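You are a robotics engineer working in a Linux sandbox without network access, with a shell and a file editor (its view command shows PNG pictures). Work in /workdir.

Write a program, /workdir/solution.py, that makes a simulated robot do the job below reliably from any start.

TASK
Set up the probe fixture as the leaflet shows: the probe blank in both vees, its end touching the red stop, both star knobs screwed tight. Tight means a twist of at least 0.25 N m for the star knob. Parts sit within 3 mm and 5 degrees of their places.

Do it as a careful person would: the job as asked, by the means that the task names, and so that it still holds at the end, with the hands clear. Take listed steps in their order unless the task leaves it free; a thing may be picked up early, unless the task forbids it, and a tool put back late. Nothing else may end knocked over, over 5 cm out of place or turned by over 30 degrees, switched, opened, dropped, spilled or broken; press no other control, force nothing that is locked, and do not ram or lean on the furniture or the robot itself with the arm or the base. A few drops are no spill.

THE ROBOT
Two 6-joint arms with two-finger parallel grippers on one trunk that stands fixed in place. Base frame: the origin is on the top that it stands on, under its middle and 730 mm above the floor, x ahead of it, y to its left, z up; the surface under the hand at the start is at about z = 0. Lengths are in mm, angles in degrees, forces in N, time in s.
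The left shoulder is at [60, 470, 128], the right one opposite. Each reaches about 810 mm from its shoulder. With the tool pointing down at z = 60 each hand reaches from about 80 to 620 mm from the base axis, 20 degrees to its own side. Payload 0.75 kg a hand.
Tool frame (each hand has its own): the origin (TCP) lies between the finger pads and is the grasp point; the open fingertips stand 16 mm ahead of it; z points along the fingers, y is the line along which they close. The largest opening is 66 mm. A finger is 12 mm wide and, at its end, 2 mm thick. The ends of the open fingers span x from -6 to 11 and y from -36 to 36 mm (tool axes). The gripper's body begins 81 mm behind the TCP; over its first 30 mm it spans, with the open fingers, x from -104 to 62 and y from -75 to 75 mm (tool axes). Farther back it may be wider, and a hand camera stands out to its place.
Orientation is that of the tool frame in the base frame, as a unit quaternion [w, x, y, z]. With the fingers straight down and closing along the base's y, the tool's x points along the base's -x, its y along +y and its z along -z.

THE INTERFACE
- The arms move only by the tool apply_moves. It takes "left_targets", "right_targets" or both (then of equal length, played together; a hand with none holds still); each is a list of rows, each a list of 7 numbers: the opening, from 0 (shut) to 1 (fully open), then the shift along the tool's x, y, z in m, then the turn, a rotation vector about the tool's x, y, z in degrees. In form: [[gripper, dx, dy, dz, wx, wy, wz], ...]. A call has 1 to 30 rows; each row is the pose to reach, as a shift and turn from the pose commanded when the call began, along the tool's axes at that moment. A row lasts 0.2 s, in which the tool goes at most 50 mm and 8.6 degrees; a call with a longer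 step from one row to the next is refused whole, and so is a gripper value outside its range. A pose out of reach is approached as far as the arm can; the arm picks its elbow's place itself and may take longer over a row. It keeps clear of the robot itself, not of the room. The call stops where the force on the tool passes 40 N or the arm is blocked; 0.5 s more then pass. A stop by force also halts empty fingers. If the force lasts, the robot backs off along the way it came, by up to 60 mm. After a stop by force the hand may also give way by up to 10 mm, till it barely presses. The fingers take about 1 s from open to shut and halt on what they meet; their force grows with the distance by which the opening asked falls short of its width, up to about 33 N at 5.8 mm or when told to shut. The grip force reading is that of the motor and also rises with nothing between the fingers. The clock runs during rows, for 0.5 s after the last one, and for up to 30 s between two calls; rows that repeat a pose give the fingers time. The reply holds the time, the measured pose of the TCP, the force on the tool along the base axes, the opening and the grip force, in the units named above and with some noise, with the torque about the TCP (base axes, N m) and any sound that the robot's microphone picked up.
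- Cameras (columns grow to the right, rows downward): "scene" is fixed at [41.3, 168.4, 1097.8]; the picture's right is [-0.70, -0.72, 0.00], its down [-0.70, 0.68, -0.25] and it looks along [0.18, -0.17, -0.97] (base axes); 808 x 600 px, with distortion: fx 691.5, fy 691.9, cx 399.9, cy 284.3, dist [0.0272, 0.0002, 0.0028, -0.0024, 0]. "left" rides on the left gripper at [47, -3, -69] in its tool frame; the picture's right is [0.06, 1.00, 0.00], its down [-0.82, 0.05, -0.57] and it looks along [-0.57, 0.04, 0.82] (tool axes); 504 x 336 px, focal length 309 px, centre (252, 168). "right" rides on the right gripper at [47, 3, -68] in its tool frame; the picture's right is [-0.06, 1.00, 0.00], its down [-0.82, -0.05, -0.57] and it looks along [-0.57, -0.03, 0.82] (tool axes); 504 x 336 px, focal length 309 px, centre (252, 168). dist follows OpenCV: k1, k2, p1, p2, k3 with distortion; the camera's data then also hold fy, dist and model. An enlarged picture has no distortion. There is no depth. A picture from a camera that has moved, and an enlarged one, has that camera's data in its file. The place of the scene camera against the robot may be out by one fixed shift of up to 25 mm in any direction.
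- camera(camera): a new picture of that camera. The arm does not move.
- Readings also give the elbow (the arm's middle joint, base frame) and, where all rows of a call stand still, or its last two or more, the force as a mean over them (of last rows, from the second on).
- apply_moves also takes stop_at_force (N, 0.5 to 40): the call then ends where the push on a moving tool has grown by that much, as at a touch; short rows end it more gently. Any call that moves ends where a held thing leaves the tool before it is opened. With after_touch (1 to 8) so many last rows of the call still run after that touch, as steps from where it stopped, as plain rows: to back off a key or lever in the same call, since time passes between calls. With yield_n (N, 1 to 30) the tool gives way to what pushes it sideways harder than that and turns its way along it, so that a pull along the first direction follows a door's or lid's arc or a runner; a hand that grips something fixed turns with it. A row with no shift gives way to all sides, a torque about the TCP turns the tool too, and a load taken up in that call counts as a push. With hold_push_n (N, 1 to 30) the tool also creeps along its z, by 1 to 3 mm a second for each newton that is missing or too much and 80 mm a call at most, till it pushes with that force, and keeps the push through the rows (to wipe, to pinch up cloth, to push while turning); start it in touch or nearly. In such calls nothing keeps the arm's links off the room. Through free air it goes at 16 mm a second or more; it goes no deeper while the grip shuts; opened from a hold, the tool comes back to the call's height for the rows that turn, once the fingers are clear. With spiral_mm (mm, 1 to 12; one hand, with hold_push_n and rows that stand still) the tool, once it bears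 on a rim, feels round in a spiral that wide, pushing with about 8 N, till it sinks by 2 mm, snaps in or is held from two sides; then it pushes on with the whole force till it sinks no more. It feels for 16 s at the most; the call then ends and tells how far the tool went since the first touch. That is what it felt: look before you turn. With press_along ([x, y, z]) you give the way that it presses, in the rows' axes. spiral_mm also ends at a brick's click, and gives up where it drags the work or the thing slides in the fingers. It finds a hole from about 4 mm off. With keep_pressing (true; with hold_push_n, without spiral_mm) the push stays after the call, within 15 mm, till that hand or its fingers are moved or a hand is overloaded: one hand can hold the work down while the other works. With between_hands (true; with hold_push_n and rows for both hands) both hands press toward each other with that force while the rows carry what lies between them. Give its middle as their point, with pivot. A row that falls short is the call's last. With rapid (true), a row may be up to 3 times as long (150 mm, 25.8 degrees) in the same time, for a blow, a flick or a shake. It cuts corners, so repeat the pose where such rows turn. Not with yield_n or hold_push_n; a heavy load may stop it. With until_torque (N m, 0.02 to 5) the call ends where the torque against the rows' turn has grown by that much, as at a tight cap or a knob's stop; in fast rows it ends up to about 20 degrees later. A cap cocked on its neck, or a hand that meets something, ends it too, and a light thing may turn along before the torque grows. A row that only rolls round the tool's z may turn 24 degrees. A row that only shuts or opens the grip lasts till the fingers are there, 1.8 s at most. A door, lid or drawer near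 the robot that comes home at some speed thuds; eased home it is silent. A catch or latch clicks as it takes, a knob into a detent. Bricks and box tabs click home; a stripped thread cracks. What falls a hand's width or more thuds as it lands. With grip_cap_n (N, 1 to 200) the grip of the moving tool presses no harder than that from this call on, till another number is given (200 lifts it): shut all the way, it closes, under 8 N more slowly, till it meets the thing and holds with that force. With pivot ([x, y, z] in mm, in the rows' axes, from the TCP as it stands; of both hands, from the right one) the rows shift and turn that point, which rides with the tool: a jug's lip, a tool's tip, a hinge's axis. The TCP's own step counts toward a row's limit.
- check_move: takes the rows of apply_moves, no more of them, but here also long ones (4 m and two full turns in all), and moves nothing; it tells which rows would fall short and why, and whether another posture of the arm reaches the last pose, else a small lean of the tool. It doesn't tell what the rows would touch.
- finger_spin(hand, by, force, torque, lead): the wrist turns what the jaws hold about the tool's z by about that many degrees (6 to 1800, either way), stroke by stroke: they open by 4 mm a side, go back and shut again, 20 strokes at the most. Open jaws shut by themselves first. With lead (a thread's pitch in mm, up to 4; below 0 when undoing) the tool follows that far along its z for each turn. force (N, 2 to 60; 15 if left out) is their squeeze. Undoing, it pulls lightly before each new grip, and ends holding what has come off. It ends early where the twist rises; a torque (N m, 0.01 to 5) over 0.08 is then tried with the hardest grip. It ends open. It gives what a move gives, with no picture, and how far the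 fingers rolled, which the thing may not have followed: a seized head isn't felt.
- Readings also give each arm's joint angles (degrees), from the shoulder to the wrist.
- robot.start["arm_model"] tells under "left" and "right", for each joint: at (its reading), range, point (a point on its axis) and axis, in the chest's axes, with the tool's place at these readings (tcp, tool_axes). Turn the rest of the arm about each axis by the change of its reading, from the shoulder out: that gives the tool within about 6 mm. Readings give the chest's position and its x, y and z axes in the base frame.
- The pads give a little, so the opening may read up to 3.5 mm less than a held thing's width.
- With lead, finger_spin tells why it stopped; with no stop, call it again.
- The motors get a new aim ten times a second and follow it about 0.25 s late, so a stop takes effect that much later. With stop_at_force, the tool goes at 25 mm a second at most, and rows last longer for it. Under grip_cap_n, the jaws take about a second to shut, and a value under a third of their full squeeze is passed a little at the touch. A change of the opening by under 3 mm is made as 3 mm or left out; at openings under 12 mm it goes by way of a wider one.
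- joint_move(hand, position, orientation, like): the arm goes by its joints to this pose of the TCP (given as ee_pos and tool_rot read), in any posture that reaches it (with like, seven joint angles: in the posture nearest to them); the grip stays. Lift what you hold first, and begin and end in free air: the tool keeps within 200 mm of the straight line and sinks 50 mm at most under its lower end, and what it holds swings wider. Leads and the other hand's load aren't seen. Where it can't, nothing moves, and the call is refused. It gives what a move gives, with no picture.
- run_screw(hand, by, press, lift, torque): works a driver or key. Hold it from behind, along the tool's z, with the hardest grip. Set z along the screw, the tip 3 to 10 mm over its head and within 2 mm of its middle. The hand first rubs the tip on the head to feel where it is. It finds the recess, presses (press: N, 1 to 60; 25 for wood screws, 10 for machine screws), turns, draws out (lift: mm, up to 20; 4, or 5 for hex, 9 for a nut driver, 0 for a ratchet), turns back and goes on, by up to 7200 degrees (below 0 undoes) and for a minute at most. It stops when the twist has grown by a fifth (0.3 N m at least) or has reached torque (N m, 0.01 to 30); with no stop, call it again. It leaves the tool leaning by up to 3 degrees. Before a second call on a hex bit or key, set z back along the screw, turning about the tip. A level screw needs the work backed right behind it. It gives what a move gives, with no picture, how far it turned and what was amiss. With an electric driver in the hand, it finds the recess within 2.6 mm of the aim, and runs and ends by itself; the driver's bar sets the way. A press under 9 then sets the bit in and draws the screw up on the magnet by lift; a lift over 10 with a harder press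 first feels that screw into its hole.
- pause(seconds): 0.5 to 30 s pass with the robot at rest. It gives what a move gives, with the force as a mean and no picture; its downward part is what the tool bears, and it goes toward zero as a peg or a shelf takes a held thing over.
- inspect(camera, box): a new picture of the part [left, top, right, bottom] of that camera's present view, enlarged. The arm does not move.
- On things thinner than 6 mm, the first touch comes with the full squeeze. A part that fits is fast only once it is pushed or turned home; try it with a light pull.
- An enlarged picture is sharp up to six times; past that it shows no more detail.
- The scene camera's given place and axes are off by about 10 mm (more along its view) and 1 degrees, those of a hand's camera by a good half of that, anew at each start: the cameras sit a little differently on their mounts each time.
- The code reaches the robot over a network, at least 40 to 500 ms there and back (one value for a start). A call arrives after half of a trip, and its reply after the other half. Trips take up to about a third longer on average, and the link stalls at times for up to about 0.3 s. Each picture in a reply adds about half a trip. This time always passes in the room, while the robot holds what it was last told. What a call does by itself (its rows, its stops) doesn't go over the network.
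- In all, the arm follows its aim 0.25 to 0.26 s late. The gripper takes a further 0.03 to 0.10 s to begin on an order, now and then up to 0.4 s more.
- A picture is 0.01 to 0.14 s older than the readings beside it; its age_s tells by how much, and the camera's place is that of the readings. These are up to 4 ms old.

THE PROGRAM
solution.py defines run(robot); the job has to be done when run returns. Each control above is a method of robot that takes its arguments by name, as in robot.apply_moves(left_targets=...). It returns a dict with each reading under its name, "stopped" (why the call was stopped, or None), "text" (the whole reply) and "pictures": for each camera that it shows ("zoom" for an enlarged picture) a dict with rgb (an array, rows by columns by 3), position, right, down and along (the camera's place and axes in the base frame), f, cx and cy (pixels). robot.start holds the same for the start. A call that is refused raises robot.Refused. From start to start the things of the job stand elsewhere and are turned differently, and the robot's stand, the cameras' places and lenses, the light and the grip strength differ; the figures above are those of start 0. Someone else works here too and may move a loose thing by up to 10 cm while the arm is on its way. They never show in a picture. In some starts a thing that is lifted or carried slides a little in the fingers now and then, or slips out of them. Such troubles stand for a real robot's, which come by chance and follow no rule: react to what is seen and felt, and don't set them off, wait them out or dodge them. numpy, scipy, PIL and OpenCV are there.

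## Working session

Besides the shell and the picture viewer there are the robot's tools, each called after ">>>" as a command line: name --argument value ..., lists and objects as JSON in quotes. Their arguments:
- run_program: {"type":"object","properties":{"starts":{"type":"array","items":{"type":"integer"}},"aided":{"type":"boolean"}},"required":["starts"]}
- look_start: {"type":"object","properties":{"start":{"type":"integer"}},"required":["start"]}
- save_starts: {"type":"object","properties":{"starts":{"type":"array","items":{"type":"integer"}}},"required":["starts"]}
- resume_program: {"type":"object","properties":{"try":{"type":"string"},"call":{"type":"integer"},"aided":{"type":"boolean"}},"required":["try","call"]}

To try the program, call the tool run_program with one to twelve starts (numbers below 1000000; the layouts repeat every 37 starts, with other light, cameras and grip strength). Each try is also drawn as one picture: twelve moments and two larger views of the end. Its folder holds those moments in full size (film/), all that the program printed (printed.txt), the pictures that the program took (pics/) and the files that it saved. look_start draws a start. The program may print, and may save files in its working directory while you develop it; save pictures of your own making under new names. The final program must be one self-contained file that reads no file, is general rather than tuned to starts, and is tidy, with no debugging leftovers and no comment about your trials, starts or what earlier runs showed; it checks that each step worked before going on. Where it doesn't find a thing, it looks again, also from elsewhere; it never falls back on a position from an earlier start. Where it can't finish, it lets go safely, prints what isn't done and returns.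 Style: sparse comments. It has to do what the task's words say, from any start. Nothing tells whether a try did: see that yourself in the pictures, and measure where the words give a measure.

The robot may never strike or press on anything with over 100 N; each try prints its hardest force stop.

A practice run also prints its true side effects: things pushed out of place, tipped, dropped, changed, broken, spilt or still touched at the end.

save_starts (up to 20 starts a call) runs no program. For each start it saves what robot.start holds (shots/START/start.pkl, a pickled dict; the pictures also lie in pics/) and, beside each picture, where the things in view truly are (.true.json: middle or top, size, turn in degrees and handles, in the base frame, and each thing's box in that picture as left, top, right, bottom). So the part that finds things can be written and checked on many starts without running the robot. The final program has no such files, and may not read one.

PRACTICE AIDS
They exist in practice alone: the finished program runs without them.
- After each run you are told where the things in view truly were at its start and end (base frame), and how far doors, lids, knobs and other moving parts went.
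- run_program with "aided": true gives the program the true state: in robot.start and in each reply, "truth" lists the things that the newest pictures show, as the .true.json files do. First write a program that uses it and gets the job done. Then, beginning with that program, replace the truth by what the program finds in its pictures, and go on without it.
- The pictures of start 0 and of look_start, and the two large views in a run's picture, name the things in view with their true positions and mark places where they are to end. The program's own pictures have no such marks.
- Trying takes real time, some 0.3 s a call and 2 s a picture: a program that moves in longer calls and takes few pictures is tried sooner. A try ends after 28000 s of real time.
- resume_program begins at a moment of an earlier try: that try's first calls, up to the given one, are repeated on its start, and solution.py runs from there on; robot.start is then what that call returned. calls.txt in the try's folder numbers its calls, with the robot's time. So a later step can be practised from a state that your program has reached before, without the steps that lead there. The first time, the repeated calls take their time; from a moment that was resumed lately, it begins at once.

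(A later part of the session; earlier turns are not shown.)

```bash
cd /workdir; cat src/f_terrain.py; cat src/c_calib.py
```

```text
def slab(x, y, length, width, height):
    return block(length, [(-width / 2, height), (width / 2, height)]), frame(p=[x, y, 0])


FURNISHINGS = {
    "left": [slab(-70, 0, 26, 180, 17), slab(-117, 0, 13, 86, 9.2), slab(80, -55, 26, 9, 32), slab(80, 55, 26, 9, 32)],
    "right": [slab(90, 0, 26, 180, 23), slab(-117, 0, 13, 86, 9.2), slab(14.5, -30, 7, 7, 17), slab(5, -89, 7, 7, 17),
              slab(-78, -60, 12, 12, 17), slab(-78, -100, 12, 12, 17)],
    "plate": [slab(0, 0, 260, 130, PLATE_TOP)] + [(turned([(4, 0), (4, STUD_TOP - 1), (3, STUD_TOP)]), on_plate(x, y, 0)) for x, y in STUDS]}
LEAFLET = block(430, [(0, 2), (132, 285), (150, 285)])
ARM_FOOT, ARM_COLUMN, POLE = turned([(102, 0), (102, 20)]), turned([(62, 0), (62, 130)]), turned([(50, 0), (50, 40), (25, 40), (25, 400)])


class Terrain:
    """Heights of all that stands on the table, on a grid; floor holds those of the flat tops alone."""

    CELL, CORNER, SIZE = 2.0, np.array([-160.0, -700.0]), (480, 700)

    def __init__(self, marks, things):
        self.floor = np.zeros(self.SIZE, np.float32)
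        for mark in marks:
            self.floor[mark.covers(self.grid())] = mark.top
        self.height, self.fixed, self.grown = self.floor.copy(), things, {}
        for shape, T in things:
            self.add(shape, T)

    @classmethod
    def grid(cls):
        xy = (np.indices(cls.SIZE).transpose(1, 2, 0) + 0.5) * cls.CELL + cls.CORNER
        return np.concatenate([xy, np.zeros((*cls.SIZE, 1))], -1)

    def cells(self, X):
        ij = np.clip(((X[..., :2] - self.CORNER) / self.CELL).astype(int), 0, np.array(self.SIZE) - 1)
        return ij[..., 0], ij[..., 1]

    def add(self, shape, T):
        X = apply(T, shape.skin)
        for d in ((-0.7, -0.7, 0), (-0.7, 0.7, 0), (0.7, -0.7, 0), (0.7, 0.7, 0)):
            np.maximum.at(self.height, self.cells(X + d), X[:, 2].astype(np.float32))

    def with_parts(self, parts):
        other = copy.copy(self)
        other.height, other.grown = self.height.copy(), {}
        for part in parts:
            other.add(part.kind.shape, part.T)
        return other

    def under(self, X, margin=0):
        """The greatest height within a margin round each point."""
        if margin not in self.grown:
            size = 2 * round(margin / self.CELL) + 1
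            self.grown[margin] = cv2.dilate(self.height, cv2.getStructuringElement(cv2.MORPH_ELLIPSE, (size, size)))
        return self.grown[margin][self.cells(X)]

    def hides(self, eye, X):
        way = (eye - X) / np.linalg.norm(eye - X, axis=1, keepdims=True)
        P = X + np.r_[1.2, 3:80:3][:, None, None] * way
        return (P[..., 2] < self.under(P) - 0.5).any(0)

    def plain(self, view):
        """Where a picture shows none of the big fixed things."""
        if view.plain is None:
            mask = np.ones(view.hidden.shape, np.uint8)
            for X in [apply(T, shape.skin[::1 + len(shape.skin) // 1500]) for shape, T in self.fixed if shape.radius > 30]:
                X = X[(X - view.eye) @ view.T[:3, 2] > 15]
                if len(X):
                    cv2.fillConvexPoly(mask, cv2.convexHull(np.round(view.project(X)).astype(np.int32)), 0)
            view.plain = cv2.erode(mask, np.ones((7, 7), np.uint8))
        return view.plain


def ground_map(views, colour):
    """For each cell of the table, the share of the pictures that show that colour there."""
    X = Terrain.grid()
    total, seen = np.zeros((2, *Terrain.SIZE), np.float32)
    for view in views:
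        near = np.linalg.norm(X - view.eye, axis=-1) < 520
        uv = view.project(X[near])
        clear, t = view.clear(uv), view.tones(uv)
        total[near] += clear * colour(t) * (t[:, 0] > 3.5)
        seen[near] += clear
    return total / (seen + 0.3)


def find_leaflet(terrain, paper, mat):
    """The pose of the leaflet, from its white lower margin."""
    ys = np.arange(-210, 211, 10)
    inside = [(5, y, 0) for y in ys]
    outside = [(-5, y, 0) for y in ys] + [(x, y, 0) for x in (4, 8, 12, 16) for y in (-222, 222)]
    places = np.stack(np.meshgrid(np.arange(420, 620, 2), np.arange(-180, 180, 4), 0), -1).reshape(-1, 3)
    best, evidence = (-np.inf,), paper - mat
    for turn in range(-10, 11):
        a, b = (evidence[terrain.cells(places[:, None] + X @ rot([0, 0, turn]).T)].sum(1) for X in (inside, outside))
        best = max(best, ((a - b).max(), (a - b).argmax(), turn))
    return frame(rot([0, 0, best[2] - 90]), places[best[1]])


def turns(v):
    return Rotation.from_rotvec(v, degrees=True).as_matrix().astype(np.float32)


def spaced(p, score, gap, count):
    """Indices of the best points that keep a gap between them."""
    order, keep = np.argsort(-score), []
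    while len(order) and len(keep) < count:
        keep.append(order[0])
        order = order[np.linalg.norm(p[order] - p[order[0]], axis=1) > gap]
    return np.array(keep, int)


class Search:
    """Looks for parts of one kind in some pictures. A guess is a rotation and the place of the part's middle.

    The part's colour counts only by the share doubt where a fixed thing may have given it.
    """

    def __init__(self, kind, views, terrain=None, doubt=1.0):
        self.kind, self.shape, self.views, self.terrain = kind, kind.shape, views, terrain
        self.colours = [kind.colour(tones(view.rgb) - view.rig.mat).astype(np.float32) for view in views]
        if doubt < 1:
            self.colours = [np.where(terrain.plain(view), c, doubt * c) for view, c in zip(views, self.colours)]
        self.random = np.random.default_rng(int(views[-1].rgb.sum()))

    def rate(self, R, p, tolerance):
        """How well each guess meets the pictures' edges, and how well their colours."""
        edges, hue, seen, topped = np.zeros((4, len(p)), np.float32)
        middle, n = self.shape.centre.astype(np.float32), self.shape.sketches.shape[1] // 2
        crowns = self.shape.crowns[(R[:, 2] @ SIDES.T).argmax(1)]
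        for view, colour in zip(self.views, self.colours):
            d, axes = (view.eye - p).astype(np.float32), view.T[:3, :3].astype(np.float32)
            height, width = view.hidden.shape
            off = np.abs(view.project(p) - view.centre) - self.shape.radius * view.f / 200
            i = np.flatnonzero((off < view.centre).all(1) & ((d * d).sum(1) < 400 ** 2))
            side = ((d[i, None] @ R[i])[:, 0] @ SIDES.T).argmax(1)
            c = (np.concatenate([self.shape.sketches[side], crowns[i]], 1) - middle) @ (R[i].transpose(0, 2, 1) @ axes) - (d[i] @ axes)[:, None]
            scale = view.f / np.maximum(c[..., 2], 1)
            u, v = (c[..., k] * scale + np.float32(view.centre[k] + 0.5) for k in (0, 1))
            way = np.round(np.arctan2(u[:, n:2 * n] - u[:, :n], v[:, :n] - v[:, n:2 * n]) * (8 / np.pi)).astype(int) % 8
            at = np.clip(v, 0, height - 1).astype(int) * width + np.clip(u, 0, width - 1).astype(int)
            clear = (view.hidden.ravel()[at] == 0) & (u > 1) & (u < width - 1) & (v > 1) & (v < height - 1)
            gap = view.edge_gaps().ravel()[way * (height * width) + at[:, :n]] / np.minimum(8 * np.hypot(1.3, tolerance * scale[:, :1]), 255)
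            edges[i] += (np.maximum(1 - gap * gap, 0) * clear[:, :n]).mean(1)
            seen[i] += clear[:, :n].mean(1)
            hue[i] += (colour.ravel()[at[:, 2 * n:]] * clear[:, 2 * n:]).mean(1)
            topped[i] += clear[:, 2 * n:].mean(1)
        return edges / (seen + 0.7), hue / (topped + 0.5)

    def merit(self, R, p, tolerance):
        if len(p) > 2000:
            return np.concatenate([self.merit(R[k:k + 2000], p[k:k + 2000], tolerance) for k in range(0, len(p), 2000)])
        edges, hue = self.rate(R, p, tolerance)
        if self.terrain is None:
            return edges
        X = self.shape.extremes @ R.transpose(0, 2, 1) + p[:, None]
        sunk = ramp((self.terrain.floor[self.terrain.cells(X)] - X[..., 2]).max(1), 1.5, 5) * (np.abs(R[:, 2, 2]) < 0.99)
        sunk = np.maximum(sunk, ramp(X[..., 2].min(1), -1, -3))
        buried = ramp(self.terrain.under(p) - p[:, 2], -1.5, 1) * ((R[:, 2, 2] < 0.97) | (self.kind not in RINGED))
        return edges + 0.6 * hue - 0.5 * buried - 0.2 * sunk

    def guesses(self, ground, count):
        """Guesses in all ways of resting, wherever the pictures agree on the part's colour."""
        found = []
        ground = ground + UP * self.terrain.floor[self.terrain.cells(ground)][:, None]
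        feet = np.concatenate([ground + UP * lift for lift in {0, self.kind.lift}])
        for k, rest in enumerate(self.kind.rests):
            z = (self.shape.corners - self.shape.centre) @ rest[2]
            own, seen = np.zeros((2, len(feet)))
            for view, colour in zip(self.views, self.colours):
                uv = view.project(feet + UP * (np.ptp(z) - 1))
                clear = view.clear(uv)
                own, seen = own + clear * remap(colour, uv), seen + clear
            weight = np.maximum(own / (seen + 0.7) - 0.2, 0) ** 3 + 1e-6 * (seen > 0) + 1e-10
            n = count // (2 + k)
            tilt = self.random.normal(0, min(14, 600 / self.shape.radius), (n, 3)) * [1, 1, 0] * (self.random.random((n, 1)) < 0.35)
            p = feet[evenly(weight, n)] + self.random.normal(0, 1, (n, 3)) * [1, 1, 0] + UP * (0.15 * np.linalg.norm(tilt, axis=1)[:, None] - z.min())
            yaw, spin = (turns(self.random.uniform(0, most, (n, 1)) * UP) for most in (360, 360 * self.kind.round))
            found.append((turns(tilt) @ yaw @ rest.astype(np.float32) @ spin, p))
        return joined(found)

    def refine(self, R, p, keep, freedom=np.ones(6)):
        """Breeds the best guesses toward the pictures."""
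        def marks(R, p):
            return np.hstack([p, 4 * R[:, 2, 2:], 3 * R[:, :2, 1] * (self.kind is STRAP)])

        best = spaced(marks(R, p), self.merit(R, p, 4), 5, keep)
        for tolerance, share in ((3.5, 1), (3, 0.75), (2.4, 0.6), (1.8, 0.5), (1.3, 0.4), (1, 0.35), (0.7, 0.3)):
            n, brood = len(best), 40
            d = (self.random.random((n * brood, 6)) < 0.5) * self.random.normal(0, 0.6 * tolerance, (n * brood, 6)) * freedom
            d[::brood] = 0
            R, p = turns(d[:, :3] * 57 / self.shape.radius) @ R[best].repeat(brood, 0), p[best].repeat(brood, 0) + d[:, 3:]
            merit = self.merit(R, p, tolerance)
            best = merit.reshape(n, brood).argmax(1) + brood * np.arange(n)
            best = best[spaced(marks(R[best], p[best]), merit[best], 4, max(1, int(keep * share)))]
        return [frame(r, c - r @ self.shape.centre) for r, c in zip(Rotation.from_matrix(R[best]).as_matrix(), p[best])]

    def as_guesses(self, poses):
        poses = np.reshape(poses, (-1, 4, 4))
        return poses[:, :3, :3].astype(np.float32), poses[:, :3, :3] @ self.shape.centre + poses[:, :3, 3]

    def near(self, T):
        return [view for view in self.views if np.linalg.norm(view.eye - apply(T, self.shape.centre)) < 400]

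    def judged(self, T):
        """A part with that pose, scored from 0 to 1 by how sure it is."""
        X = apply(T, self.shape.skin[evenly(np.linalg.norm(self.shape.area, axis=1), 300)])
        floating = ramp((X[:, 2] - self.terrain.under(X, 4)).min(), 3, 6)
        sunk = ramp(np.mean(X[:, 2] < self.terrain.under(X) - 1.5), 0.12, 0.3) * (abs(T[2, 2]) < 0.99)
        hue = self.rate(*self.as_guesses(T), 0.5)[1][0]
        share, length = support(self.shape, T, self.near(T), self.terrain.hides)
        score = share * ramp(hue, -0.15, 0.55) * (1 - 0.5 * max(floating, sunk)) * (0.92 if self.kind.rested(T, 0) is None else 1)
        return Part(self.kind, T, score, (score - 0.3) * length)

    def polished(self, T):
        T = fitted(self.kind, T, self.near(T), self.terrain, (2.5, 1.5, 1))
        if self.kind is BLANK:
            slid = np.array([shifted(T, T[:3, 2] * d) for d in np.arange(-120, 120, 1.5)])
            T = fitted(self.kind, slid[self.merit(*self.as_guesses(slid), 1.2).argmax()], self.near(T), self.terrain, (3, 1.5, 1))
        return self.judged(T)

    def find(self, ground, count, seeds=()):
        """Likely parts over some points of the table, best first."""
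        parts = [self.polished(T) for T in self.refine(*joined([self.guesses(ground, count), self.as_guesses(seeds)]), int(count ** 0.5 / 2.5))]
        best = spaced(np.array([part.centre for part in parts]), np.array([part.evidence for part in parts]), max(8, 0.6 * self.shape.radius), 10)
        return sorted((parts[k] for k in best), key=lambda part: -part.score)


def fitted(kind, T, views, terrain, reaches=(2, 1.2, 0.8, 0.6)):
    """The pose of a part on the table, set flat on what it rests on where the pictures allow."""
    T = fit_pose(kind.shape, T, views, reaches, information(5, 5, 8, 3, 3, 3), terrain.hides)
    flat = kind.rested(T, terrain.floor[terrain.cells(apply(T, kind.shape.centre))])
    if flat is None:
        return T
    flat = fit_pose(kind.shape, flat, views, reaches[-2:], information(0.02, 0.02, 8, 3, 3, 0.3), terrain.hides)
    return flat if support(kind.shape, flat, views, terrain.hides)[0] > 0.85 * support(kind.shape, T, views, terrain.hides)[0] else T


PLATE_HALF, PLATE_TOP = (130, 65), 22.0
BOARD_HALF, BOARD_TOP = (130.3, 125.3), 9.0
HOLES = np.array([(-50, -42), (-50, -8), (50, -42), (50, -8), (-105, 30), (110.3, -25), (-50, 48), (50, 48)], float)


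class Rig:
    """An arm's true geometry: joint offsets, sag under gravity, the camera's mount, link lengths and the base's seat."""

    SPREAD = np.array([2, 1, 1, 4, 3, 3, 0.08, 0.15, 0.5, 0.4, 0.7, 0.7, 0.7, 7, 7, 7, 1, 1, 0.3, 0.3, 1, 1, 1.5])

    def __init__(self, start, side):
        self.side = side
        self.chain = Chain(start["arm_model"][side], np.array(start["chest position"]))
        self.given_mount = inv(read_pose(start, side)) @ lens_frame(start["pictures"][side])
        self.mat = np.zeros(3, np.float32)
        self.fingers_seen = False
        self.set_errors(np.zeros(len(self.SPREAD)))

    def set_errors(self, x):
        self.errors = x
        self.bracket = frame(rot(x[10:13]) @ self.given_mount[:3, :3], self.given_mount[:3, 3] + x[13:16])
        if not self.fingers_seen:
            self.mount = self.bracket
        self.real = copy.copy(self.chain)
        self.real.upper += x[16]
        self.real.fore += x[17]
        R = rot([x[18], x[19], 0])
        self.seat = frame(R, self.chain.shoulder - R @ self.chain.shoulder + x[20:])

    def weight_torques(self, q):
        origins, axes, T = self.chain.links(q)
        masses = ((0.8, (origins[1] + origins[2]) / 2, 1), (0.65, (origins[2] + origins[3]) / 2, 2),
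                  (0.9, origins[3] + 75 * T[:3, 2], 4))
        lever = np.array([sum(m * (p - origins[j]) for m, p, last in masses if last >= j) for j in range(1, 5)])
        return 9.8e-3 * (lever[:, 0] * axes[1:5, 1] - lever[:, 1] * axes[1:5, 0])

    def slack(self, q):
        return self.errors[:6] + np.r_[0, self.errors[6:10] * self.weight_torques(q), 0]

    def camera_pose(self, q):
        return self.seat @ self.real.forward(q + self.slack(q)) @ self.bracket

    def true_pose(self, q):
        return self.camera_pose(q) @ inv(self.mount)

    def rough_joints(self, T):
        return self.real.inverse(inv(self.seat) @ T @ self.mount @ inv(self.bracket)) - self.errors[:6]

    def joints_for(self, T):
        """The readings at which the tool truly has this pose."""
        q = self.rough_joints(T)
        return q + self.errors[:6] - self.slack(q)

    def twists(self, q):
        """The camera's turn about the origin and its shift for each error."""
        def turns(axes, points):
            return np.hstack([axes, np.radians(np.cross(points, axes))])

        def shifts(axes):
            return np.hstack([np.zeros_like(axes), axes])

        origins, axes, T = self.real.links(q + self.slack(q))
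        joints = turns(axes, origins)
        return np.vstack([joints, joints[1:5] * self.weight_torques(q)[:, None],
                          turns(T[:3, :3].T, (T @ self.bracket)[:3, 3]), shifts(T[:3, :3].T),
                          shifts(np.array([unit(origins[2] - origins[1]), axes[3]])),
                          turns(np.eye(3)[:2], origins[0]), shifts(np.eye(3))]).T

    def locate_fingers(self, views):
        """Finds the camera's place against the fingers; returns the misfit in pixels."""
        prior, moved = np.diag(np.array([0.25, 0.25, 1, 1.2, 1.2, 1.5]) ** -2), np.zeros(6)
        self.mount, self.fingers_seen = self.bracket, True
        for reach in (25, 16, 10, 6, 4, 2, 2):
            H, g, misfit = prior.copy(), -prior @ moved, []
            for view in views:
                view.set_pose(self.mount)
                X, t = finger_outline(view.width)
                uv, n = view.normals(X, t)
                zoom, noise = view.f / LENS, max(0.4, reach / 5)
                offset, strength = view.find_edges(uv, n, reach * zoom, np.tile([1.0, 0, 0], (len(X), 1)), masked=False)
                good = (strength > 0.25) & (uv > 3).all(1) & (uv < np.array(view.rgb.shape[1::-1]) - 4).all(1)
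                J, r = -view.slopes(X[good], n[good], view.eye) / zoom, offset[good] / zoom
                w = pull(r, noise) * 0.1 / noise ** 2
                H, g = H + J.T @ (J * w[:, None]), g + J.T @ (w * r)
                misfit += np.abs(r).tolist()
            d = np.linalg.solve(H, g)
            self.mount, moved = nudged(self.mount, d, self.mount[:3, 3]), moved + d
        for view in views:
            view.refresh()
        return np.median(misfit) if len(misfit) > 30 * len(views) else np.inf


class Landmark:
    """A flat slab on the table: the plate or a parts board."""

    def __init__(self, name, half, top, colour, holes=()):
        self.name, self.half, self.top, self.colour, self.holes = name, np.array(half, float), top, colour, holes
        self.place = None

    @property
    def T(self):
        return frame(rot([0, 0, self.place[2]]), [*self.place[:2], 0])

    def covers(self, X, margin=0.0):
        return (np.abs(apply(inv(self.T), X)[..., :2]) < self.half + margin).all(-1)

    def outline(self, eye, fine):
        eye = apply(inv(self.T), eye)
        corners = self.half * [(-1, -1), (1, -1), (1, 1), (-1, 1)]
        pieces = []
        for a, b in zip(corners, np.roll(corners, -1, 0)):
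            facing = (eye[:2] - a) @ [b[1] - a[1], a[0] - b[0]] > 0
            z = self.top - 0.7 if not facing else self.top - 1.3 if len(self.holes) else 1.4
            X, t = segment([*a, z], [*b, z], 7)
            pieces.append((X, t, np.zeros(len(X), bool)))
        for hole in self.holes if fine else ():
            pieces.append((*circle([*hole, self.top - 0.6], 4.15, 12), np.ones(12, bool)))
        return joined(pieces)

    def observe(self, view, reach, cover=None):
        """Model points, the image points that match them, the image normals, and the share of points that found a match."""
        X, t, hole = self.outline(view.eye, reach < 6)
        W = apply(self.T, X)
        uv, n = view.normals(W, t @ self.T[:3, :3].T)
        keep = view.clear(uv) & ((W - view.eye) @ view.T[:3, 2] > 30) & (np.linalg.norm(W - view.eye, axis=1) < 520)
        if cover is not None and keep.any():
            keep[keep] = ~cover(view.eye, W[keep])
        X, uv, n, hole = X[keep], uv[keep], n[keep], hole[keep]
        if len(X) < 6:
            return None
        if reach < 6:
            offset, strength = view.find_edges(uv, n, reach, np.where(hole[:, None], [1.0, 0, 0], [0, -3.0, 0]))
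            beyond = is_mat(view.tones(uv + n * (offset[:, None] + 4)))
            good = (strength > 0.1) & (hole | (beyond > 0.5))
        else:
            offsets = np.arange(-reach - 5, reach + 6)
            line = uv[:, None] + n[:, None] * offsets[:, None]
            seen, clear = view.tones(line), view.clear(line)
            inner, outer = (ndimage.uniform_filter1d(kind(seen) * clear, 5, 1) for kind in (self.colour, is_mat))
            fit = inner[:, 2:-8] * outer[:, 8:-2]
            j = (fit * np.exp(-0.5 * (offsets[5:-5] / reach) ** 2)).argmax(1)
            offset, good = offsets[5:-5][j], fit[np.arange(len(j)), j] > 0.4
        if good.sum() < 6:
            return None
        return X[good], (uv + n * offset[:, None])[good], n[good], good.mean()

    def agreement(self, views, cover=None):
        """The share of the edges in sight that lie within a pixel and a half of the model's."""
        met, total = 0.0, 5.0
        for view in views:
            seen = self.observe(view, 3, cover)
            if seen:
                X, uv, n, share = seen
                met += (np.abs(((view.project(apply(self.T, X)) - uv) * n).sum(1)) < 1.5).sum()
                total += len(X) / share
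        return met / total

    def search(self, views, xs, ys, turns):
        """Rough place from colour alone; returns how well it fits."""
        step = 5
        grid = np.stack([*np.meshgrid(np.arange(xs[0] - 170, xs[1] + 170, step), np.arange(ys[0] - 170, ys[1] + 170, step))], -1)
        X = np.concatenate([grid, np.full_like(grid[..., :1], self.top)], -1).astype(float)
        own, mat, seen = np.zeros((3, *X.shape[:2]), np.float32)
        for view in views:
            uv = view.project(X)
            clear = view.clear(uv) & (np.linalg.norm(X - view.eye, axis=-1) < 520)
            t = view.tones(uv)
            own += clear * self.colour(t) * (t[..., 0] > 3.7)
            mat += clear * is_mat(t)
            seen += clear
        own, mat = own / (seen + 0.3), mat / (seen + 0.3)
        local = np.stack(np.meshgrid(*[np.arange(-34, 35) * step] * 2), -1)
        best = -1
        for turn in turns:
            out = (np.abs(local @ rot([0, 0, turn])[:2, :2]) - self.half).max(-1)
            inside, ring = ((m / m.sum()).astype(np.float32) for m in (out < 0, (out > 0) & (out < 20)))
            score = cv2.matchTemplate(own - mat, inside, cv2.TM_CCORR) + cv2.matchTemplate(mat - own, ring, cv2.TM_CCORR)
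            j, i = np.unravel_index(score.argmax(), score.shape)
            if score[j, i] > best:
                best, self.place = score[j, i], np.array([*grid[j + 34, i + 34], turn], float)
        return best


def plate_mark():
    return Landmark("plate", PLATE_HALF, PLATE_TOP, is_grey, HOLES)


def pull(residual, scale):
    return 1 / (1 + (residual / scale) ** 2)


class Calibration:
    """Fits both arms' errors and the landmarks' places to all that was seen of the landmarks and fingers."""

    PLAY = np.array([0.04] * 3 + [0.15] * 3)

    def __init__(self, rigs):
        self.rigs, self.sightings = rigs, {}

    def measure(self, views, reach, marks, cover=None):
        for view in views:
            for mark in marks:
                seen = mark.observe(view, reach, cover)
                self.sightings.pop((view, mark), None)
                if seen:
                    self.sightings[view, mark] = seen[:3]

    def solve(self, scale, rounds=2):
        views, marks = (list(dict.fromkeys(key[k] for key in self.sightings)) for k in (0, 1))
        m = len(Rig.SPREAD)
        size = 2 * m + 3 * len(marks)
        slots = {rig: slice(m * k, m * k + m) for k, rig in enumerate(self.rigs)}
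        slots.update({mark: slice(2 * m + 3 * k, 2 * m + 3 * k + 3) for k, mark in enumerate(marks)})
        for _ in range(rounds):
            H, g = np.eye(size) * 1e-4, np.zeros(size)
            for rig in self.rigs:
                H[slots[rig], slots[rig]] += np.diag(rig.SPREAD ** -2.0)
                g[slots[rig]] -= rig.errors / rig.SPREAD ** 2
            twists = {view: view.rig.twists(view.q) for view in views}
            for (view, mark), (X, uv, n) in self.sightings.items():
                W = apply(mark.T, X)
                r = ((view.project(W) - uv) * n).sum(1)
                A = view.slopes(W, n, view.eye)
                w = pull(r, scale) * 0.3 / scale ** 2
                N, b = A.T @ (A * w[:, None]), A.T @ (w * r)
                soften = np.linalg.inv(np.eye(6) + N * self.PLAY ** 2)
                B = np.zeros((6, size))
                B[:, slots[view.rig]] = -twists[view]
                B[:, slots[mark]] = np.array([[0, 0, 0, 1, 0, 0], [0, 0, 0, 0, 1, 0], [0, 0, 1, *np.radians(np.cross(mark.T[:3, 3], UP))]]).T
                B[3:] += np.radians(np.cross(B[:3].T, view.eye)).T
                H += B.T @ soften @ N @ B
                g -= B.T @ soften @ b
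            d = np.linalg.solve(H, g)
            for rig in self.rigs:
                rig.set_errors(rig.errors + d[slots[rig]])
            for mark in marks:
                mark.place = mark.place + d[slots[mark]]
            for view in views:
                view.set_pose(view.rig.camera_pose(view.q))

    def settle(self, views, reaches, marks, cover=None):
        for reach in reaches:
            self.measure(views, reach, marks, cover)
            self.solve(max(0.5, reach / 4))
            for view in views:
                view.refresh()

    def forget(self, views):
        self.sightings = {key: seen for key, seen in self.sightings.items() if key[0] not in views}


def learn_mat_colour(views):
    t = np.concatenate([tones(view.rgb[::6, ::6]).reshape(-1, 3) for view in views])
    t = t[t[:, 0] > 3.9]
    green = t[t[:, 1] < np.percentile(t[:, 1], 10) + 0.1]
    views[0].rig.mat = np.array([0, *np.median(green[:, 1:], 0)], np.float32)
```

```bash
cd /workdir; cat st_in.py logs.py; cat replay_old.py | head -60; python st_in.py 015
```

```text
import sys,re,glob,collections
D=collections.defaultdict(list)
for f in sorted(glob.glob('runs/%s_*/log.txt'%sys.argv[1])):
    kind=None;last=None;out=[]
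    def flush():
        global last
        if kind and last is not None:
            D[kind].append(last[0]*2+last[1])
            if last[0]>=2: print(f[9:-8],kind,side,tilt,'tries',last[0]+1,'at',n)
        last=None
    for l in open(f):
        m=re.match(r'(\d+)\|\d+ plan (.*) (left|right) cost \S+ tilts (\d+ \d+)',l)
        if m: flush(); n,kind,side,tilt=m.groups()
        m=re.match(r'\d+\|\d+   in (\d)',l)
        if m: k=int(m.group(1)); last=(k,int(last is not None and last[0]==k))
    flush()
for k,v in D.items(): print(k,sorted(collections.Counter(v).items()))
import pickle,cv2,glob
def load(run,decode=True):
    d=sorted(glob.glob(f'/workdir/runs/{run}*'),key=len)[0]
    out=[]
    with open(d+'/log.pkl','rb') as f:
        while True:
            try: e=pickle.load(f)
            except Exception: break
            if decode:
                for p in e[3].get('pictures',{}).values(): p['rgb']=cv2.imdecode(p['rgb'],cv2.IMREAD_UNCHANGED)
            out.append(e)
    return out
import sys,os,pickle,zlib,inspect
from logs import load
RUN=sys.argv[1]
import glob
d=sorted(glob.glob(f'/workdir/runs/{RUN}*'))[0]
L=[e for e in load(RUN,False) if not e[1].startswith('note')]
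os.makedirs('/workdir/tmp/rp'+RUN,exist_ok=True); os.chdir('/workdir/tmp/rp'+RUN)
exec(open(d+'/solution.py').read())
def dec(r):
    r=dict(r); r['pictures']={c:dict(p,rgb=cv2.imdecode(p['rgb'],-1)) for c,p in r['pictures'].items()}; return r
class Fake:
    class Refused(Exception): pass
    def __init__(s): s.start=dec(L[0][3]); s.i=0
    def __getattr__(s,name):
        def call(**kw):
            s.i+=1; assert L[s.i][1]==name,(s.i,name,L[s.i][1]); return dec(L[s.i][3])
        return call
out=open(d+'/fits.pkl','wb')
_vi=View.__init__
def vi(s,*a): _vi(s,*a); s.n=_R.n
View.__init__=vi
def note(name,**kw):
    if name!='fit': return
    f=inspect.currentframe().f_back; v=f.f_locals; where=f.f_code.co_name
    views=v['views'] if 'views' in v else [v['view']]
    part=v.get('part') or v.get('blank') or v['load'].part
    t=v['self'].terrain(part)
    pickle.dump(dict(n=_R.n,where=where,kind=kw['kind'],T=kw['T'],prior=v['load'].T if where=='gauge' else part.T,plate=v['self'].plate.T,
      views=[dict(n=x.n,T=x.T,mat=x.rig.mat,hidden=np.packbits(x.hidden)) for x in views],
      height=zlib.compress(t.height.tobytes()),floor=zlib.compress(t.floor.tobytes())),out); out.flush()
Rec.put=lambda s,name,kw,r: None
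run(Fake())
start0 end stop left 45 45 tries 7 at 365
start0 heel post right 20 20 tries 8 at 461
start1 dowel pin left 10 10 tries 4 at 129
start1 dowel pin left 0 0 tries 8 at 204
start1 dowel pin left 0 0 tries 5 at 282
start1 heel post left 0 0 tries 4 at 553
start1 star knob right 40 50 tries 6 at 918
start10 vee block left 0 0 tries 5 at 236
start10 vee block left 23 0 tries 3 at 296
start10 height setter right 48 45 tries 6 at 345
start10 end stop left 45 45 tries 3 at 444
start14 end stop left 45 45 tries 8 at 430
start14 end stop left 45 45 tries 4 at 511
start16 dowel pin left 30 30 tries 4 at 147
start22 dowel pin left 40 50 tries 7 at 184
start22 dowel pin left 10 10 tries 4 at 260
start22 end stop left 45 45 tries 7 at 481
start22 heel post left 45 45 tries 4 at 607
start28 dowel pin left 30 30 tries 7 at 391
start36 dowel pin left 0 0 tries 4 at 132
start36 dowel pin left 0 0 tries 4 at 218
start36 heel post right 40 40 tries 6 at 547
start36 strap clamp right 20 20 tries 6 at 654
start36 washer right 29 30 tries 5 at 811
start4 vee block left 9 10 tries 4 at 253
start9 dowel pin left 0 0 tries 4 at 192
dowel pin [(0, 20), (1, 13), (2, 3), (3, 4), (6, 5), (7, 1), (9, 1), (12, 1), (13, 1), (15, 1)]
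vee block [(0, 16), (1, 3), (4, 1), (6, 1), (8, 1)]
height setter [(0, 4), (1, 4), (3, 1), (10, 1)]
end stop [(0, 2), (1, 2), (2, 2), (5, 1), (6, 1), (12, 1), (13, 1), (15, 1)]
heel post [(0, 9), (1, 7), (2, 1), (6, 1), (7, 1), (11, 1), (15, 1)]
probe blank [(0, 11)]
strap clamp [(0, 17), (1, 2), (10, 1)]
washer [(0, 16), (1, 2), (2, 1), (9, 1)]
star knob [(0, 10), (1, 3), (3, 1), (11, 1)]
```

```bash
cd /workdir; cat src/b_sight.py; cat fits.py
```

```text
LIGHT = np.log(np.arange(256, dtype=np.float32) + 6)
LENS, GRAIN, CANNY = 309.0, 1.5, 35
FINGER_EDGES = [((16.4, 19.5, -24), (8.5, 1.7, 15.5), 3), ((8.4, 1.2, 16), (8.4, 0.3, 16), 0.5),
                ((7.7, 0, 16), (-0.9, 0, 16), 1.5), ((-1.6, 0, 15.5), (-17.8, 4.5, -29), 3)]
FINGER_SHADE = [(x, y, z) for x0, x1, y0, y1, z in ((-2, 9, -0.4, 2, 16.5), (-11.5, 14.3, 2.1, 14, -10), (-22, 20.5, 5, 28, -40), (-36, 38, 6, 64, -62))
                for x in (x0, x1) for y in (y0, y1)]


def ramp(x, lo, hi):
    return np.clip((x - lo) / (hi - lo), 0, 1)


def tones(rgb):
    """Log brightness, redness and blueness."""
    c = LIGHT[rgb]
    return np.stack([c.mean(-1), c[..., 0] - c[..., 1], c[..., 2] - c[..., 1]], -1)


def remap(image, uv, how=cv2.INTER_LINEAR, outside=None):
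    flat = np.asarray(uv, np.float32).reshape(-1, 2)
    grid = np.concatenate([flat, np.zeros((-len(flat) % 512 or 512, 2), np.float32)]).reshape(-1, 512, 2)
    border = cv2.BORDER_REPLICATE if outside is None else cv2.BORDER_CONSTANT
    out = cv2.remap(image, grid, None, how, borderMode=border, borderValue=outside or 0)
    return out.reshape(-1, *image.shape[2:])[:len(flat)].reshape(np.shape(uv)[:-1] + image.shape[2:])


def contrast(d):
    """Size of colour differences, with hue weighted over brightness."""
    return np.sqrt(d.mean(-1) ** 2 + 4 * (d[..., 0] - d[..., 1]) ** 2 + 2 * (d[..., 2] - d[..., 1]) ** 2)


def lens_frame(picture):
    axes = np.array([picture["right"], picture["down"], picture["along"]]).T
    return frame(Rotation.from_matrix(axes).as_matrix(), picture["position"])


class View:
    """A hand camera's picture, with its pose as the arm's calibration gives it."""

    def __init__(self, rig, picture, width):
        self.rig, self.width = rig, width
        self.rgb = cv2.GaussianBlur(np.ascontiguousarray(picture["rgb"][..., :3]), (3, 3), 0.6)
        self.f, self.centre = picture["f"], np.array([picture["cx"], picture["cy"]]) - 0.5
        self.q = rig.chain.inverse(lens_frame(picture) @ inv(rig.given_mount))
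        self.gaps = self.plain = None
        rows = self.rgb[:self.rgb.shape[0] // 6 * 6].reshape(-1, 6, *self.rgb.shape[1:])[:, :3].mean(1)
        self.grain = np.median(contrast(rows[:, 2::3] - rows[:, :-2:3]))
        self.n = _R and _R.n  #D
        self.refresh()

    def refresh(self):
        self.set_pose(self.rig.camera_pose(self.q))
        self.hidden = np.zeros(self.rgb.shape[:2], np.uint8)
        for side in (-1, 1):
            c = apply(inv(self.rig.mount), finger_points(FINGER_SHADE, self.width, side))
            uv = c[:, :2] / np.maximum(c[:, 2:], 3) * self.f + self.centre
            for piece in (uv[:12], uv[8:]):
                cv2.fillConvexPoly(self.hidden, cv2.convexHull(np.round(piece).astype(np.int32)), 1)

    def set_pose(self, T):
        self.T, self.eye = T, T[:3, 3]

    def project(self, X):
        c = (X - self.eye) @ self.T[:3, :3]
        return c[..., :2] / np.maximum(c[..., 2:], 1) * self.f + self.centre

    def scale(self, point):
        """Pixels to the millimetre at a point."""
        return self.f / max((point - self.eye) @ self.T[:3, 2], 1)

    def clear(self, uv):
        return remap(self.hidden, uv, cv2.INTER_NEAREST, 1) == 0

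    def tones(self, uv):
        return tones(remap(self.rgb, uv)) - self.rig.mat

    def normals(self, X, tangent):
        """Image points, and image normals that point to the tangent's right as the camera sees it."""
        uv = self.project(X)
        d = self.project(X + 0.1 * tangent) - uv
        d /= np.linalg.norm(d, axis=-1, keepdims=True) + 1e-9
        return uv, np.stack([-d[..., 1], d[..., 0]], -1)

    def slopes(self, X, normal, about):
        """How far each point moves along its image normal for a turn (degrees) about a point and for a shift."""
        c = (X - self.eye) @ self.T[:3, :3]
        g = np.column_stack([normal, -(normal * c[:, :2]).sum(1) / c[:, 2]]) * (self.f / c[:, 2:]) @ self.T[:3, :3].T
        return np.hstack([np.radians(np.cross(X - about, g)), g])

    def edge_gaps(self):
        """For eight directions of the normal, each pixel's distance to such an edge, in eighths of a pixel."""
        if self.gaps is None:
            c = np.log(self.rgb.astype(np.float32) + 20)
            t = np.stack([c.mean(-1), 2 * (c[..., 0] - c[..., 1]), 1.4 * (c[..., 2] - c[..., 1])], -1)
            gx, gy = (cv2.Sobel(t, cv2.CV_32F, *d, scale=0.25) for d in ((1, 0), (0, 1)))
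            xx, yy, xy = (gx * gx).sum(-1), (gy * gy).sum(-1), (gx * gy).sum(-1)
            size, way = np.sqrt(np.hypot(xx - yy, 2 * xy)), np.arctan2(2 * xy, xx - yy) / 2
            size = 1000 * np.maximum(size - GRAIN * self.grain * np.exp(-t[..., 0]), 0)
            edge = cv2.Canny((size * np.cos(way)).astype(np.int16), (size * np.sin(way)).astype(np.int16), CANNY, 2 * CANNY, L2gradient=True) > 0
            edge &= self.hidden == 0
            along = [edge & (np.cos(2 * way - k * np.pi / 4) > 0.68) for k in range(8)]
            self.gaps = np.array([np.minimum(8 * cv2.distanceTransform(np.uint8(~e), cv2.DIST_L2, 3), 255) for e in along], np.uint8)
        return self.gaps

    def profiles(self, uv, normal, offsets):
        line = uv[:, None] + normal[:, None] * offsets[:, None]
        along = np.stack([normal[:, 1], -normal[:, 0]], -1)[:, None]
        rgb = remap(self.rgb, np.stack([line - 1.3 * along, line, line + 1.3 * along])).astype(np.float32).mean(0)
        return rgb, self.clear(line)

    def find_edges(self, uv, normal, reach, rise=None, masked=True):
        """Offset along the normal and strength of the best edge; rise weights the change of tones if its sense is known."""
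        step = max(0.5, reach / 12)
        k = max(1, round(1 / step))
        n = int(reach / step) + k + 1
        offsets = np.arange(-n, n + 1) * step
        rgb, clear = self.profiles(uv, normal, offsets)
        if not masked:
            clear = np.ones_like(clear)
        d = rgb[:, 2 * k:] - rgb[:, :-2 * k]
        d *= np.maximum(1 - GRAIN * self.grain / (contrast(d) + 1e-6), 0)[..., None] / (ndimage.uniform_filter1d(rgb, 6 * k + 1, 1)[:, k:-k] + 14)
        e = contrast(d)
        if rise is not None:
            signed = (np.stack([d.mean(-1), d[..., 0] - d[..., 1], d[..., 2] - d[..., 1]], -1) * rise[:, None]).sum(-1)
            e = np.where(np.abs(rise).sum(1)[:, None] > 0, np.maximum(signed, 0), e)
        offsets = offsets[k:-k]
        a, b, c = e[:, :-2], e[:, 1:-1], e[:, 2:]
        peaks = (b >= a) & (b > c) & clear[:, :-2 * k - 2] & clear[:, 2 * k + 2:]
        j = (peaks * np.sqrt(np.minimum(b, 0.6)) * np.exp(-(offsets[1:-1] / reach) ** 2)).argmax(1)
        i = np.arange(len(j))
        a, b, c = a[i, j], b[i, j], c[i, j]
        found = peaks[i, j]
        return offsets[j + 1] + found * step / 2 * (a - c) / np.minimum(a - 2 * b + c, -1e-6), b * found


def is_mat(t):
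    return ramp(t[..., 1], 0.16, 0.07) * ramp(t[..., 2], 0.32, 0.2)


def is_wood(t):
    return ramp(t[..., 1], 0.22, 0.34) * ramp(t[..., 1], 1.0, 0.8) * ramp(t[..., 2], -0.06, -0.18)


def is_grey(t):
    return ramp(t[..., 1], 0.07, 0.16) * ramp(t[..., 1], 0.6, 0.45) * ramp(t[..., 2], -0.18, -0.06) * ramp(t[..., 2], 0.5, 0.35)


def is_steel(t):
    return ramp(t[..., 1], 0.06, 0.12) * ramp(t[..., 1], 0.42, 0.3) * ramp(t[..., 2], -0.12, -0.02) * ramp(t[..., 2], 0.38, 0.28) * ramp(t[..., 0], 3.7, 4.2)


def is_polished(t):
    return is_steel(t) * (0.3 + 0.7 * ramp(t[..., 0], 4.25, 4.8))


def is_black(t):
    return np.maximum(ramp(t[..., 0], 4.1, 3.6), is_steel(t) * ramp(t[..., 0], 5.0, 4.5)) * ramp(t[..., 1], 0.8, 0.6)


def is_red(t):
    return ramp(t[..., 1], 0.55, 0.85)


def is_brass(t):
    return ramp(t[..., 2] + t[..., 1] / 2, -0.14, -0.3) * ramp(t[..., 0], 3.5, 4.0)


def is_blue(t):
    return ramp(t[..., 2] - t[..., 1], 0.12, 0.3)


def is_paper(t):
    return ramp(t[..., 0], 4.7, 5.0) * is_grey(t)


def segment(a, b, spacing):
    a, b = np.asarray(a, float), np.asarray(b, float)
    n = max(2, round(np.linalg.norm(b - a) / spacing))
    return a + (b - a) * ((np.arange(n) + 0.5) / n)[:, None], np.tile(unit(b - a), (n, 1))


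def circle(centre, radius, n):
    a = (np.arange(n) + 0.5) * 2 * np.pi / n
    out = np.column_stack([np.cos(a), np.sin(a), np.zeros(n)])
    return centre + radius * out, np.cross(UP, out)


def joined(pieces):
    return tuple(np.concatenate(column) for column in zip(*pieces))


def finger_points(points, width, side):
    return (np.asarray(points, float) + [0, width / 2, 0]) * [1, side, 1]


def finger_outline(width):
    pieces = []
    for side in (-1, 1):
        for a, b, spacing in FINGER_EDGES:
            X, t = segment(*finger_points([a, b], width, side), spacing)
            pieces.append((X, t * side))
    return joined(pieces)
"""offline access to the dumped fits"""
import pickle,glob,zlib,types,sys
from logs import load
from mont import mont
exec(open('/workdir/solution.py').read())
KINDS={k.name:k for k in STEPS}
def records(run):
    d=sorted(glob.glob(f'/workdir/runs/{run}*'),key=len)[0]; L=load(run,False)
    pics={n:list(r['pictures'].values())[0] for n,name,kw,r in L if name in('inspect','camera')}
    recs=[kw|dict(n=n) for n,name,kw,r in L if name=='note:fit' and 'views' in kw]
    if not recs:
        with open(d+'/fits.pkl','rb') as f:
            while True:
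                try: recs.append(pickle.load(f))
                except EOFError: break
    for r in recs: r['pics']=pics; r['run']=run
    return recs
def opened(r):
    views=[]
    for v in r['views']:
        p=r['pics'][v['n']]; rgb=cv2.imdecode(p['rgb'],-1)
        rig=types.SimpleNamespace(mat=v['mat'],given_mount=np.eye(4),chain=types.SimpleNamespace(inverse=lambda T:None))
        keep=View.refresh; View.refresh=lambda s:None
        x=View(rig,dict(p,rgb=rgb),0); View.refresh=keep
        x.set_pose(v['T']); x.hidden=np.unpackbits(np.frombuffer(zlib.decompress(v['hidden']),np.uint8) if isinstance(v['hidden'],bytes) else v['hidden']).reshape(336,504); x.raw=rgb; x.n=v['n']; views.append(x)
    t=Terrain.__new__(Terrain); t.grown={}; t.fixed=[]
    t.height,t.floor=(np.frombuffer(zlib.decompress(r[k]),np.float32).reshape(Terrain.SIZE).copy() for k in('height','floor'))
    return KINDS[r['kind']],views,t
def draw(view,shape,T,text='',col=(0,255,255),im=None):
    im=np.ascontiguousarray(view.raw[...,:3]).copy() if im is None else im
    if shape is not None:
        X,span,_=shape.edges(apply(inv(T),view.eye))
        for u in view.project(apply(T,X)): cv2.circle(im,tuple(np.round(u*16).astype(int).tolist()),14,col,-1,16,4)
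    return cv2.putText(im,text,(4,16),0,.55,(255,255,0),1)
if __name__=='__main__':
    a=sys.argv[1:]; sc=.85; cols=3
    while a[0].startswith('--'):
        k,v=a.pop(0)[2:].split('='); sc,cols=(float(v),cols) if k=='s' else (sc,int(v))
    ims=[]
    for item in a:
        if '_' in item: R=records(item); continue
        n=int(item)
        if n<0: ims.append(cv2.putText(cv2.imdecode(R[0]['pics'][-n]['rgb'],-1)[...,:3].copy(),str(-n),(4,16),0,.55,(255,255,0),1))
        for r in R:
            if r['n']==n:
                kind,views,t=opened(r)
                ims+=[draw(v,kind.shape,r['T'],'%s %d/%d'%(r['run'][9:],v.n,n)) for v in (views[-1:] if r['where']=='reach_for' else views)]
    mont(ims,cols,'/workdir/tmp/m.png',sc)
```

```bash
cd /workdir; awk -F'|' '$1>=204 && $1<=345' runs/015_start1/log.txt | cut -c1-170
```

```text
204|359 examine dowel pin [312.79 303.04  23.78] moved [-0.15  0.07 -0.06] tilt 0 score 0.80 T1
204|359 plan dowel pin left cost 0.1 tilts 0 0  [379.14  36.51   8.  ]
207|364   near 40 [-0.    0.05 -0.02] share 0.68
210|367   near 14 [0.01 0.03 0.01] share 0.72
212|370   at grasp [ 0.16 -0.34 -0.33] opening 22
213|372   shut w 6.5 off 0.3 [ 0.16  0.   -0.01]
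215|374   gauge 0 [0.73 0.75 0.6  0.37] [-0.22  0.02  0.01] [-0.04 -0.16  0.  ] w 6.5
218|380   plate agreement 0.81
219|380   gauge 0 [0.75 0.56 0.51 0.39] [-0.08  0.01 -0.06] [0.07 0.12 0.  ] w 6.5
221|384   over [-0.96  0.78 -0.79]
223|387   over [-0.08 -0.79  0.72]
224|388   in 0 [ 0.51 -1.36  4.33] [-0.2, -0.4, 14.2]
225|390   in 0 [ 0.83 -1.51  4.23] [0.7, -0.8, 13.9]
227|392   gauge 0 [0.72 0.53 0.48 0.29] [-0.31 -0.1   0.01] [ 0.16 -0.43  0.  ] w 6.5
229|395   over [ 0.39 -0.43  0.34]
230|397   in 1 [ 0.83 -1.34  4.06] [0.2, 0.0, 13.5]
231|398   in 1 [ 1.04 -1.39  4.06] [0.1, 0.3, 14.0]
233|400   gauge 0 [0.73 0.5  0.33 0.25] [-0.08 -0.04 -0.03] [ 0.08 -0.18  0.  ] w 6.5
235|403   over [ 0.31 -0.44 -0.22]
236|405   in 2 [ 0.43 -0.59  4.37] [-2.2, 4.0, 7.0]
237|407   in 2 [ 0.91 -1.1   4.48] [-3.9, 5.2, 4.5]
240|411   over [ 0.11 -0.78 -0.04]
241|413   in 3 [ 0.16 -0.14  3.1 ] [-1.2, 0.8, 10.6]
242|414   in 3 [ 0.61 -0.12  2.7 ] [0.2, 1.4, 13.7]
244|416   gauge 0 [0.74 0.4  0.45 0.4 ] [-0.66 -0.    0.1 ] [ 0.04 -1.17  0.  ] w 6.5
246|419   over [ 0.87 -0.56  0.21]
247|421   in 4 [ 0.96 -1.24  3.89] [1.0, -1.1, 12.8]
248|423   in 4 [ 0.96 -1.36  3.87] [1.9, 0.1, 12.3]
251|427   over [0.19 0.53 0.52]
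252|429   in 5 [ 0.43 -0.08  4.03] [-1.3, 1.5, 8.3]
253|430   in 5 [ 0.71 -0.45  3.92] [-0.5, 0.9, 12.7]
255|432   gauge 0 [0.75 0.45 0.54 0.26] [-0.22  0.01 -0.06] [-0.   -0.45 -0.  ] w 6.5
257|436   over [-0.12 -0.21  0.6 ]
258|437   in 6 [ 0.01 -0.55  3.72] [-0.1, -1.5, 4.0]
259|439   in 6 [-0.69 -1.27  2.43] [-0.4, -0.6, 10.6]
262|443   over [ 0.44  1.32 -1.14]
264|446   over [0.54 0.14 1.72]
265|448   in 7 [ 0.93 -0.48  3.75] [0.1, 0.2, 11.9]
266|449   in 7 [ 1.22 -0.75  3.64] [0.3, 0.4, 13.7]
267|451 MISHAP the dowel pin would not go in
269|453   gauge 0 [0.74 0.74 0.47 0.39] [-0.34  0.03 -0.09] [-0.02 -0.68 -0.  ] w 6.5
272|459   gauge 0 [0.72 0.66 0.46 0.44] [-0.14  0.07  0.09] [-0.09 -0.11 -0.  ] w 6.5
275|464   set down 0.5247913303273585 [-0.4, -1.4, 0.7]
282|475 examine dowel pin [281.29 121.47  14.89] moved [ 0.28  0.95 -0.63] tilt 0 score 0.73 T0
282|475 plan dowel pin left cost 0.1 tilts 0 0  [379.12  36.55   8.  ]
285|481   near 40 [-0.02  0.05 -0.05] share 0.57
288|484   near 14 [0.04 0.06 0.01] share 0.51
290|488   at grasp [ 0.14 -0.04 -0.57] opening 22
291|489   shut w 6.5 off 0.1 [ 0.02 -0.    0.26]
293|491   gauge 0 [0.75 0.75 0.57 0.37] [-0.46  0.02 -0.14] [ 0.01 -0.16 -0.  ] w 6.5
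296|497   plate agreement 0.78
297|497   gauge 0 [0.76 0.58 0.3  0.48] [-0.1  -0.01  0.01] [0.01 0.11 0.  ] w 6.5
299|501   over [-0.54  0.35 -0.45]
300|502   in 0 [-0.66 -0.03  3.85] [-1.3, 1.6, 9.6]
301|504   in 0 [-0.03 -0.07  2.73] [0.6, 0.8, 13.4]
303|506   gauge 0 [0.55 0.37 0.6  0.55] [ 0.    0.02 -0.04] [-0.   -0.01  0.  ] w 6.7
305|509   over [-0.48  0.32 -1.92]
306|510   in 1 [-0.21 -0.07  2.48] [-0.2, 0.2, 8.2]
307|512   in 1 [-0.31 -0.07  2.18] [-1.5, 1.3, 11.3]
309|514   gauge 0 [0.57 0.52 0.27 0.42] [ 0.2   0.07 -0.11] [-0.12  0.21  0.  ] w 6.7
311|517   over [-0.16  0.   -0.34]
312|518   in 2 [-0.67 -0.52  3.97] [-0.6, 1.2, 10.9]
313|520   in 2 [-0.38 -0.42  3.17] [-0.1, -0.1, 14.3]
316|525   over [ 0.36 -1.27  0.  ]
318|528   over [-0.22  0.17 -0.08]
319|529   in 3 [ 1.24 -0.25  2.86] [2.4, -1.7, 11.4]
320|531   in 3 [ 2.23 -0.06  2.05] [1.6, 0.1, 5.3]
322|532   gauge 0 [0.43 0.5  0.35 0.39] [ 0.38  0.02 -0.24] [ 0.02 -0.03 -0.  ] w 6.7
324|536   over [-1.36 -0.35 -1.24]
326|539   over [-0.03  0.19  1.03]
327|540   in 4 [ 0.49 -0.42  2.05] [0.9, -1.9, 2.7]
328|542   in 4 [ 0.76 -1.16  0.43] [2.0, -2.4, 2.6]
329|543   down 0 5 [ 0.54 -1.38  3.04] [-1.7, 1.3, 2.8]
331|546   down 2.5 10 [ 0.92 -1.08  0.61] [5.1, -4.9, 1.4]
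332|547   down 2.5 5 [ 0.65 -1.18  1.82] [-1.4, 2.6, 3.1]
333|549   down 2.5 -1 [ 0.62 -1.51  7.2 ] [-3.4, 3.7, 7.6]
335|552   down -2.5 5 [ 0.34 -1.45  2.42] [1.0, -0.4, 4.2]
336|553   down -2.5 -1 [ 0.07 -1.65  5.83] [-0.8, 1.4, 14.1]
338|556   down 5 5 [-0.3  -1.09  1.72] [0.3, -1.7, 2.2]
339|558   down 5 -1 [-0.47 -1.29  4.53] [-0.2, -0.7, 12.3]
341|560   down -5 5 [-0.91 -1.55  0.13] [1.6, -5.2, 0.8]
342|562   down -5 -1 [-0.62 -1.46  5.03] [-2.9, 1.1, 6.9]
```

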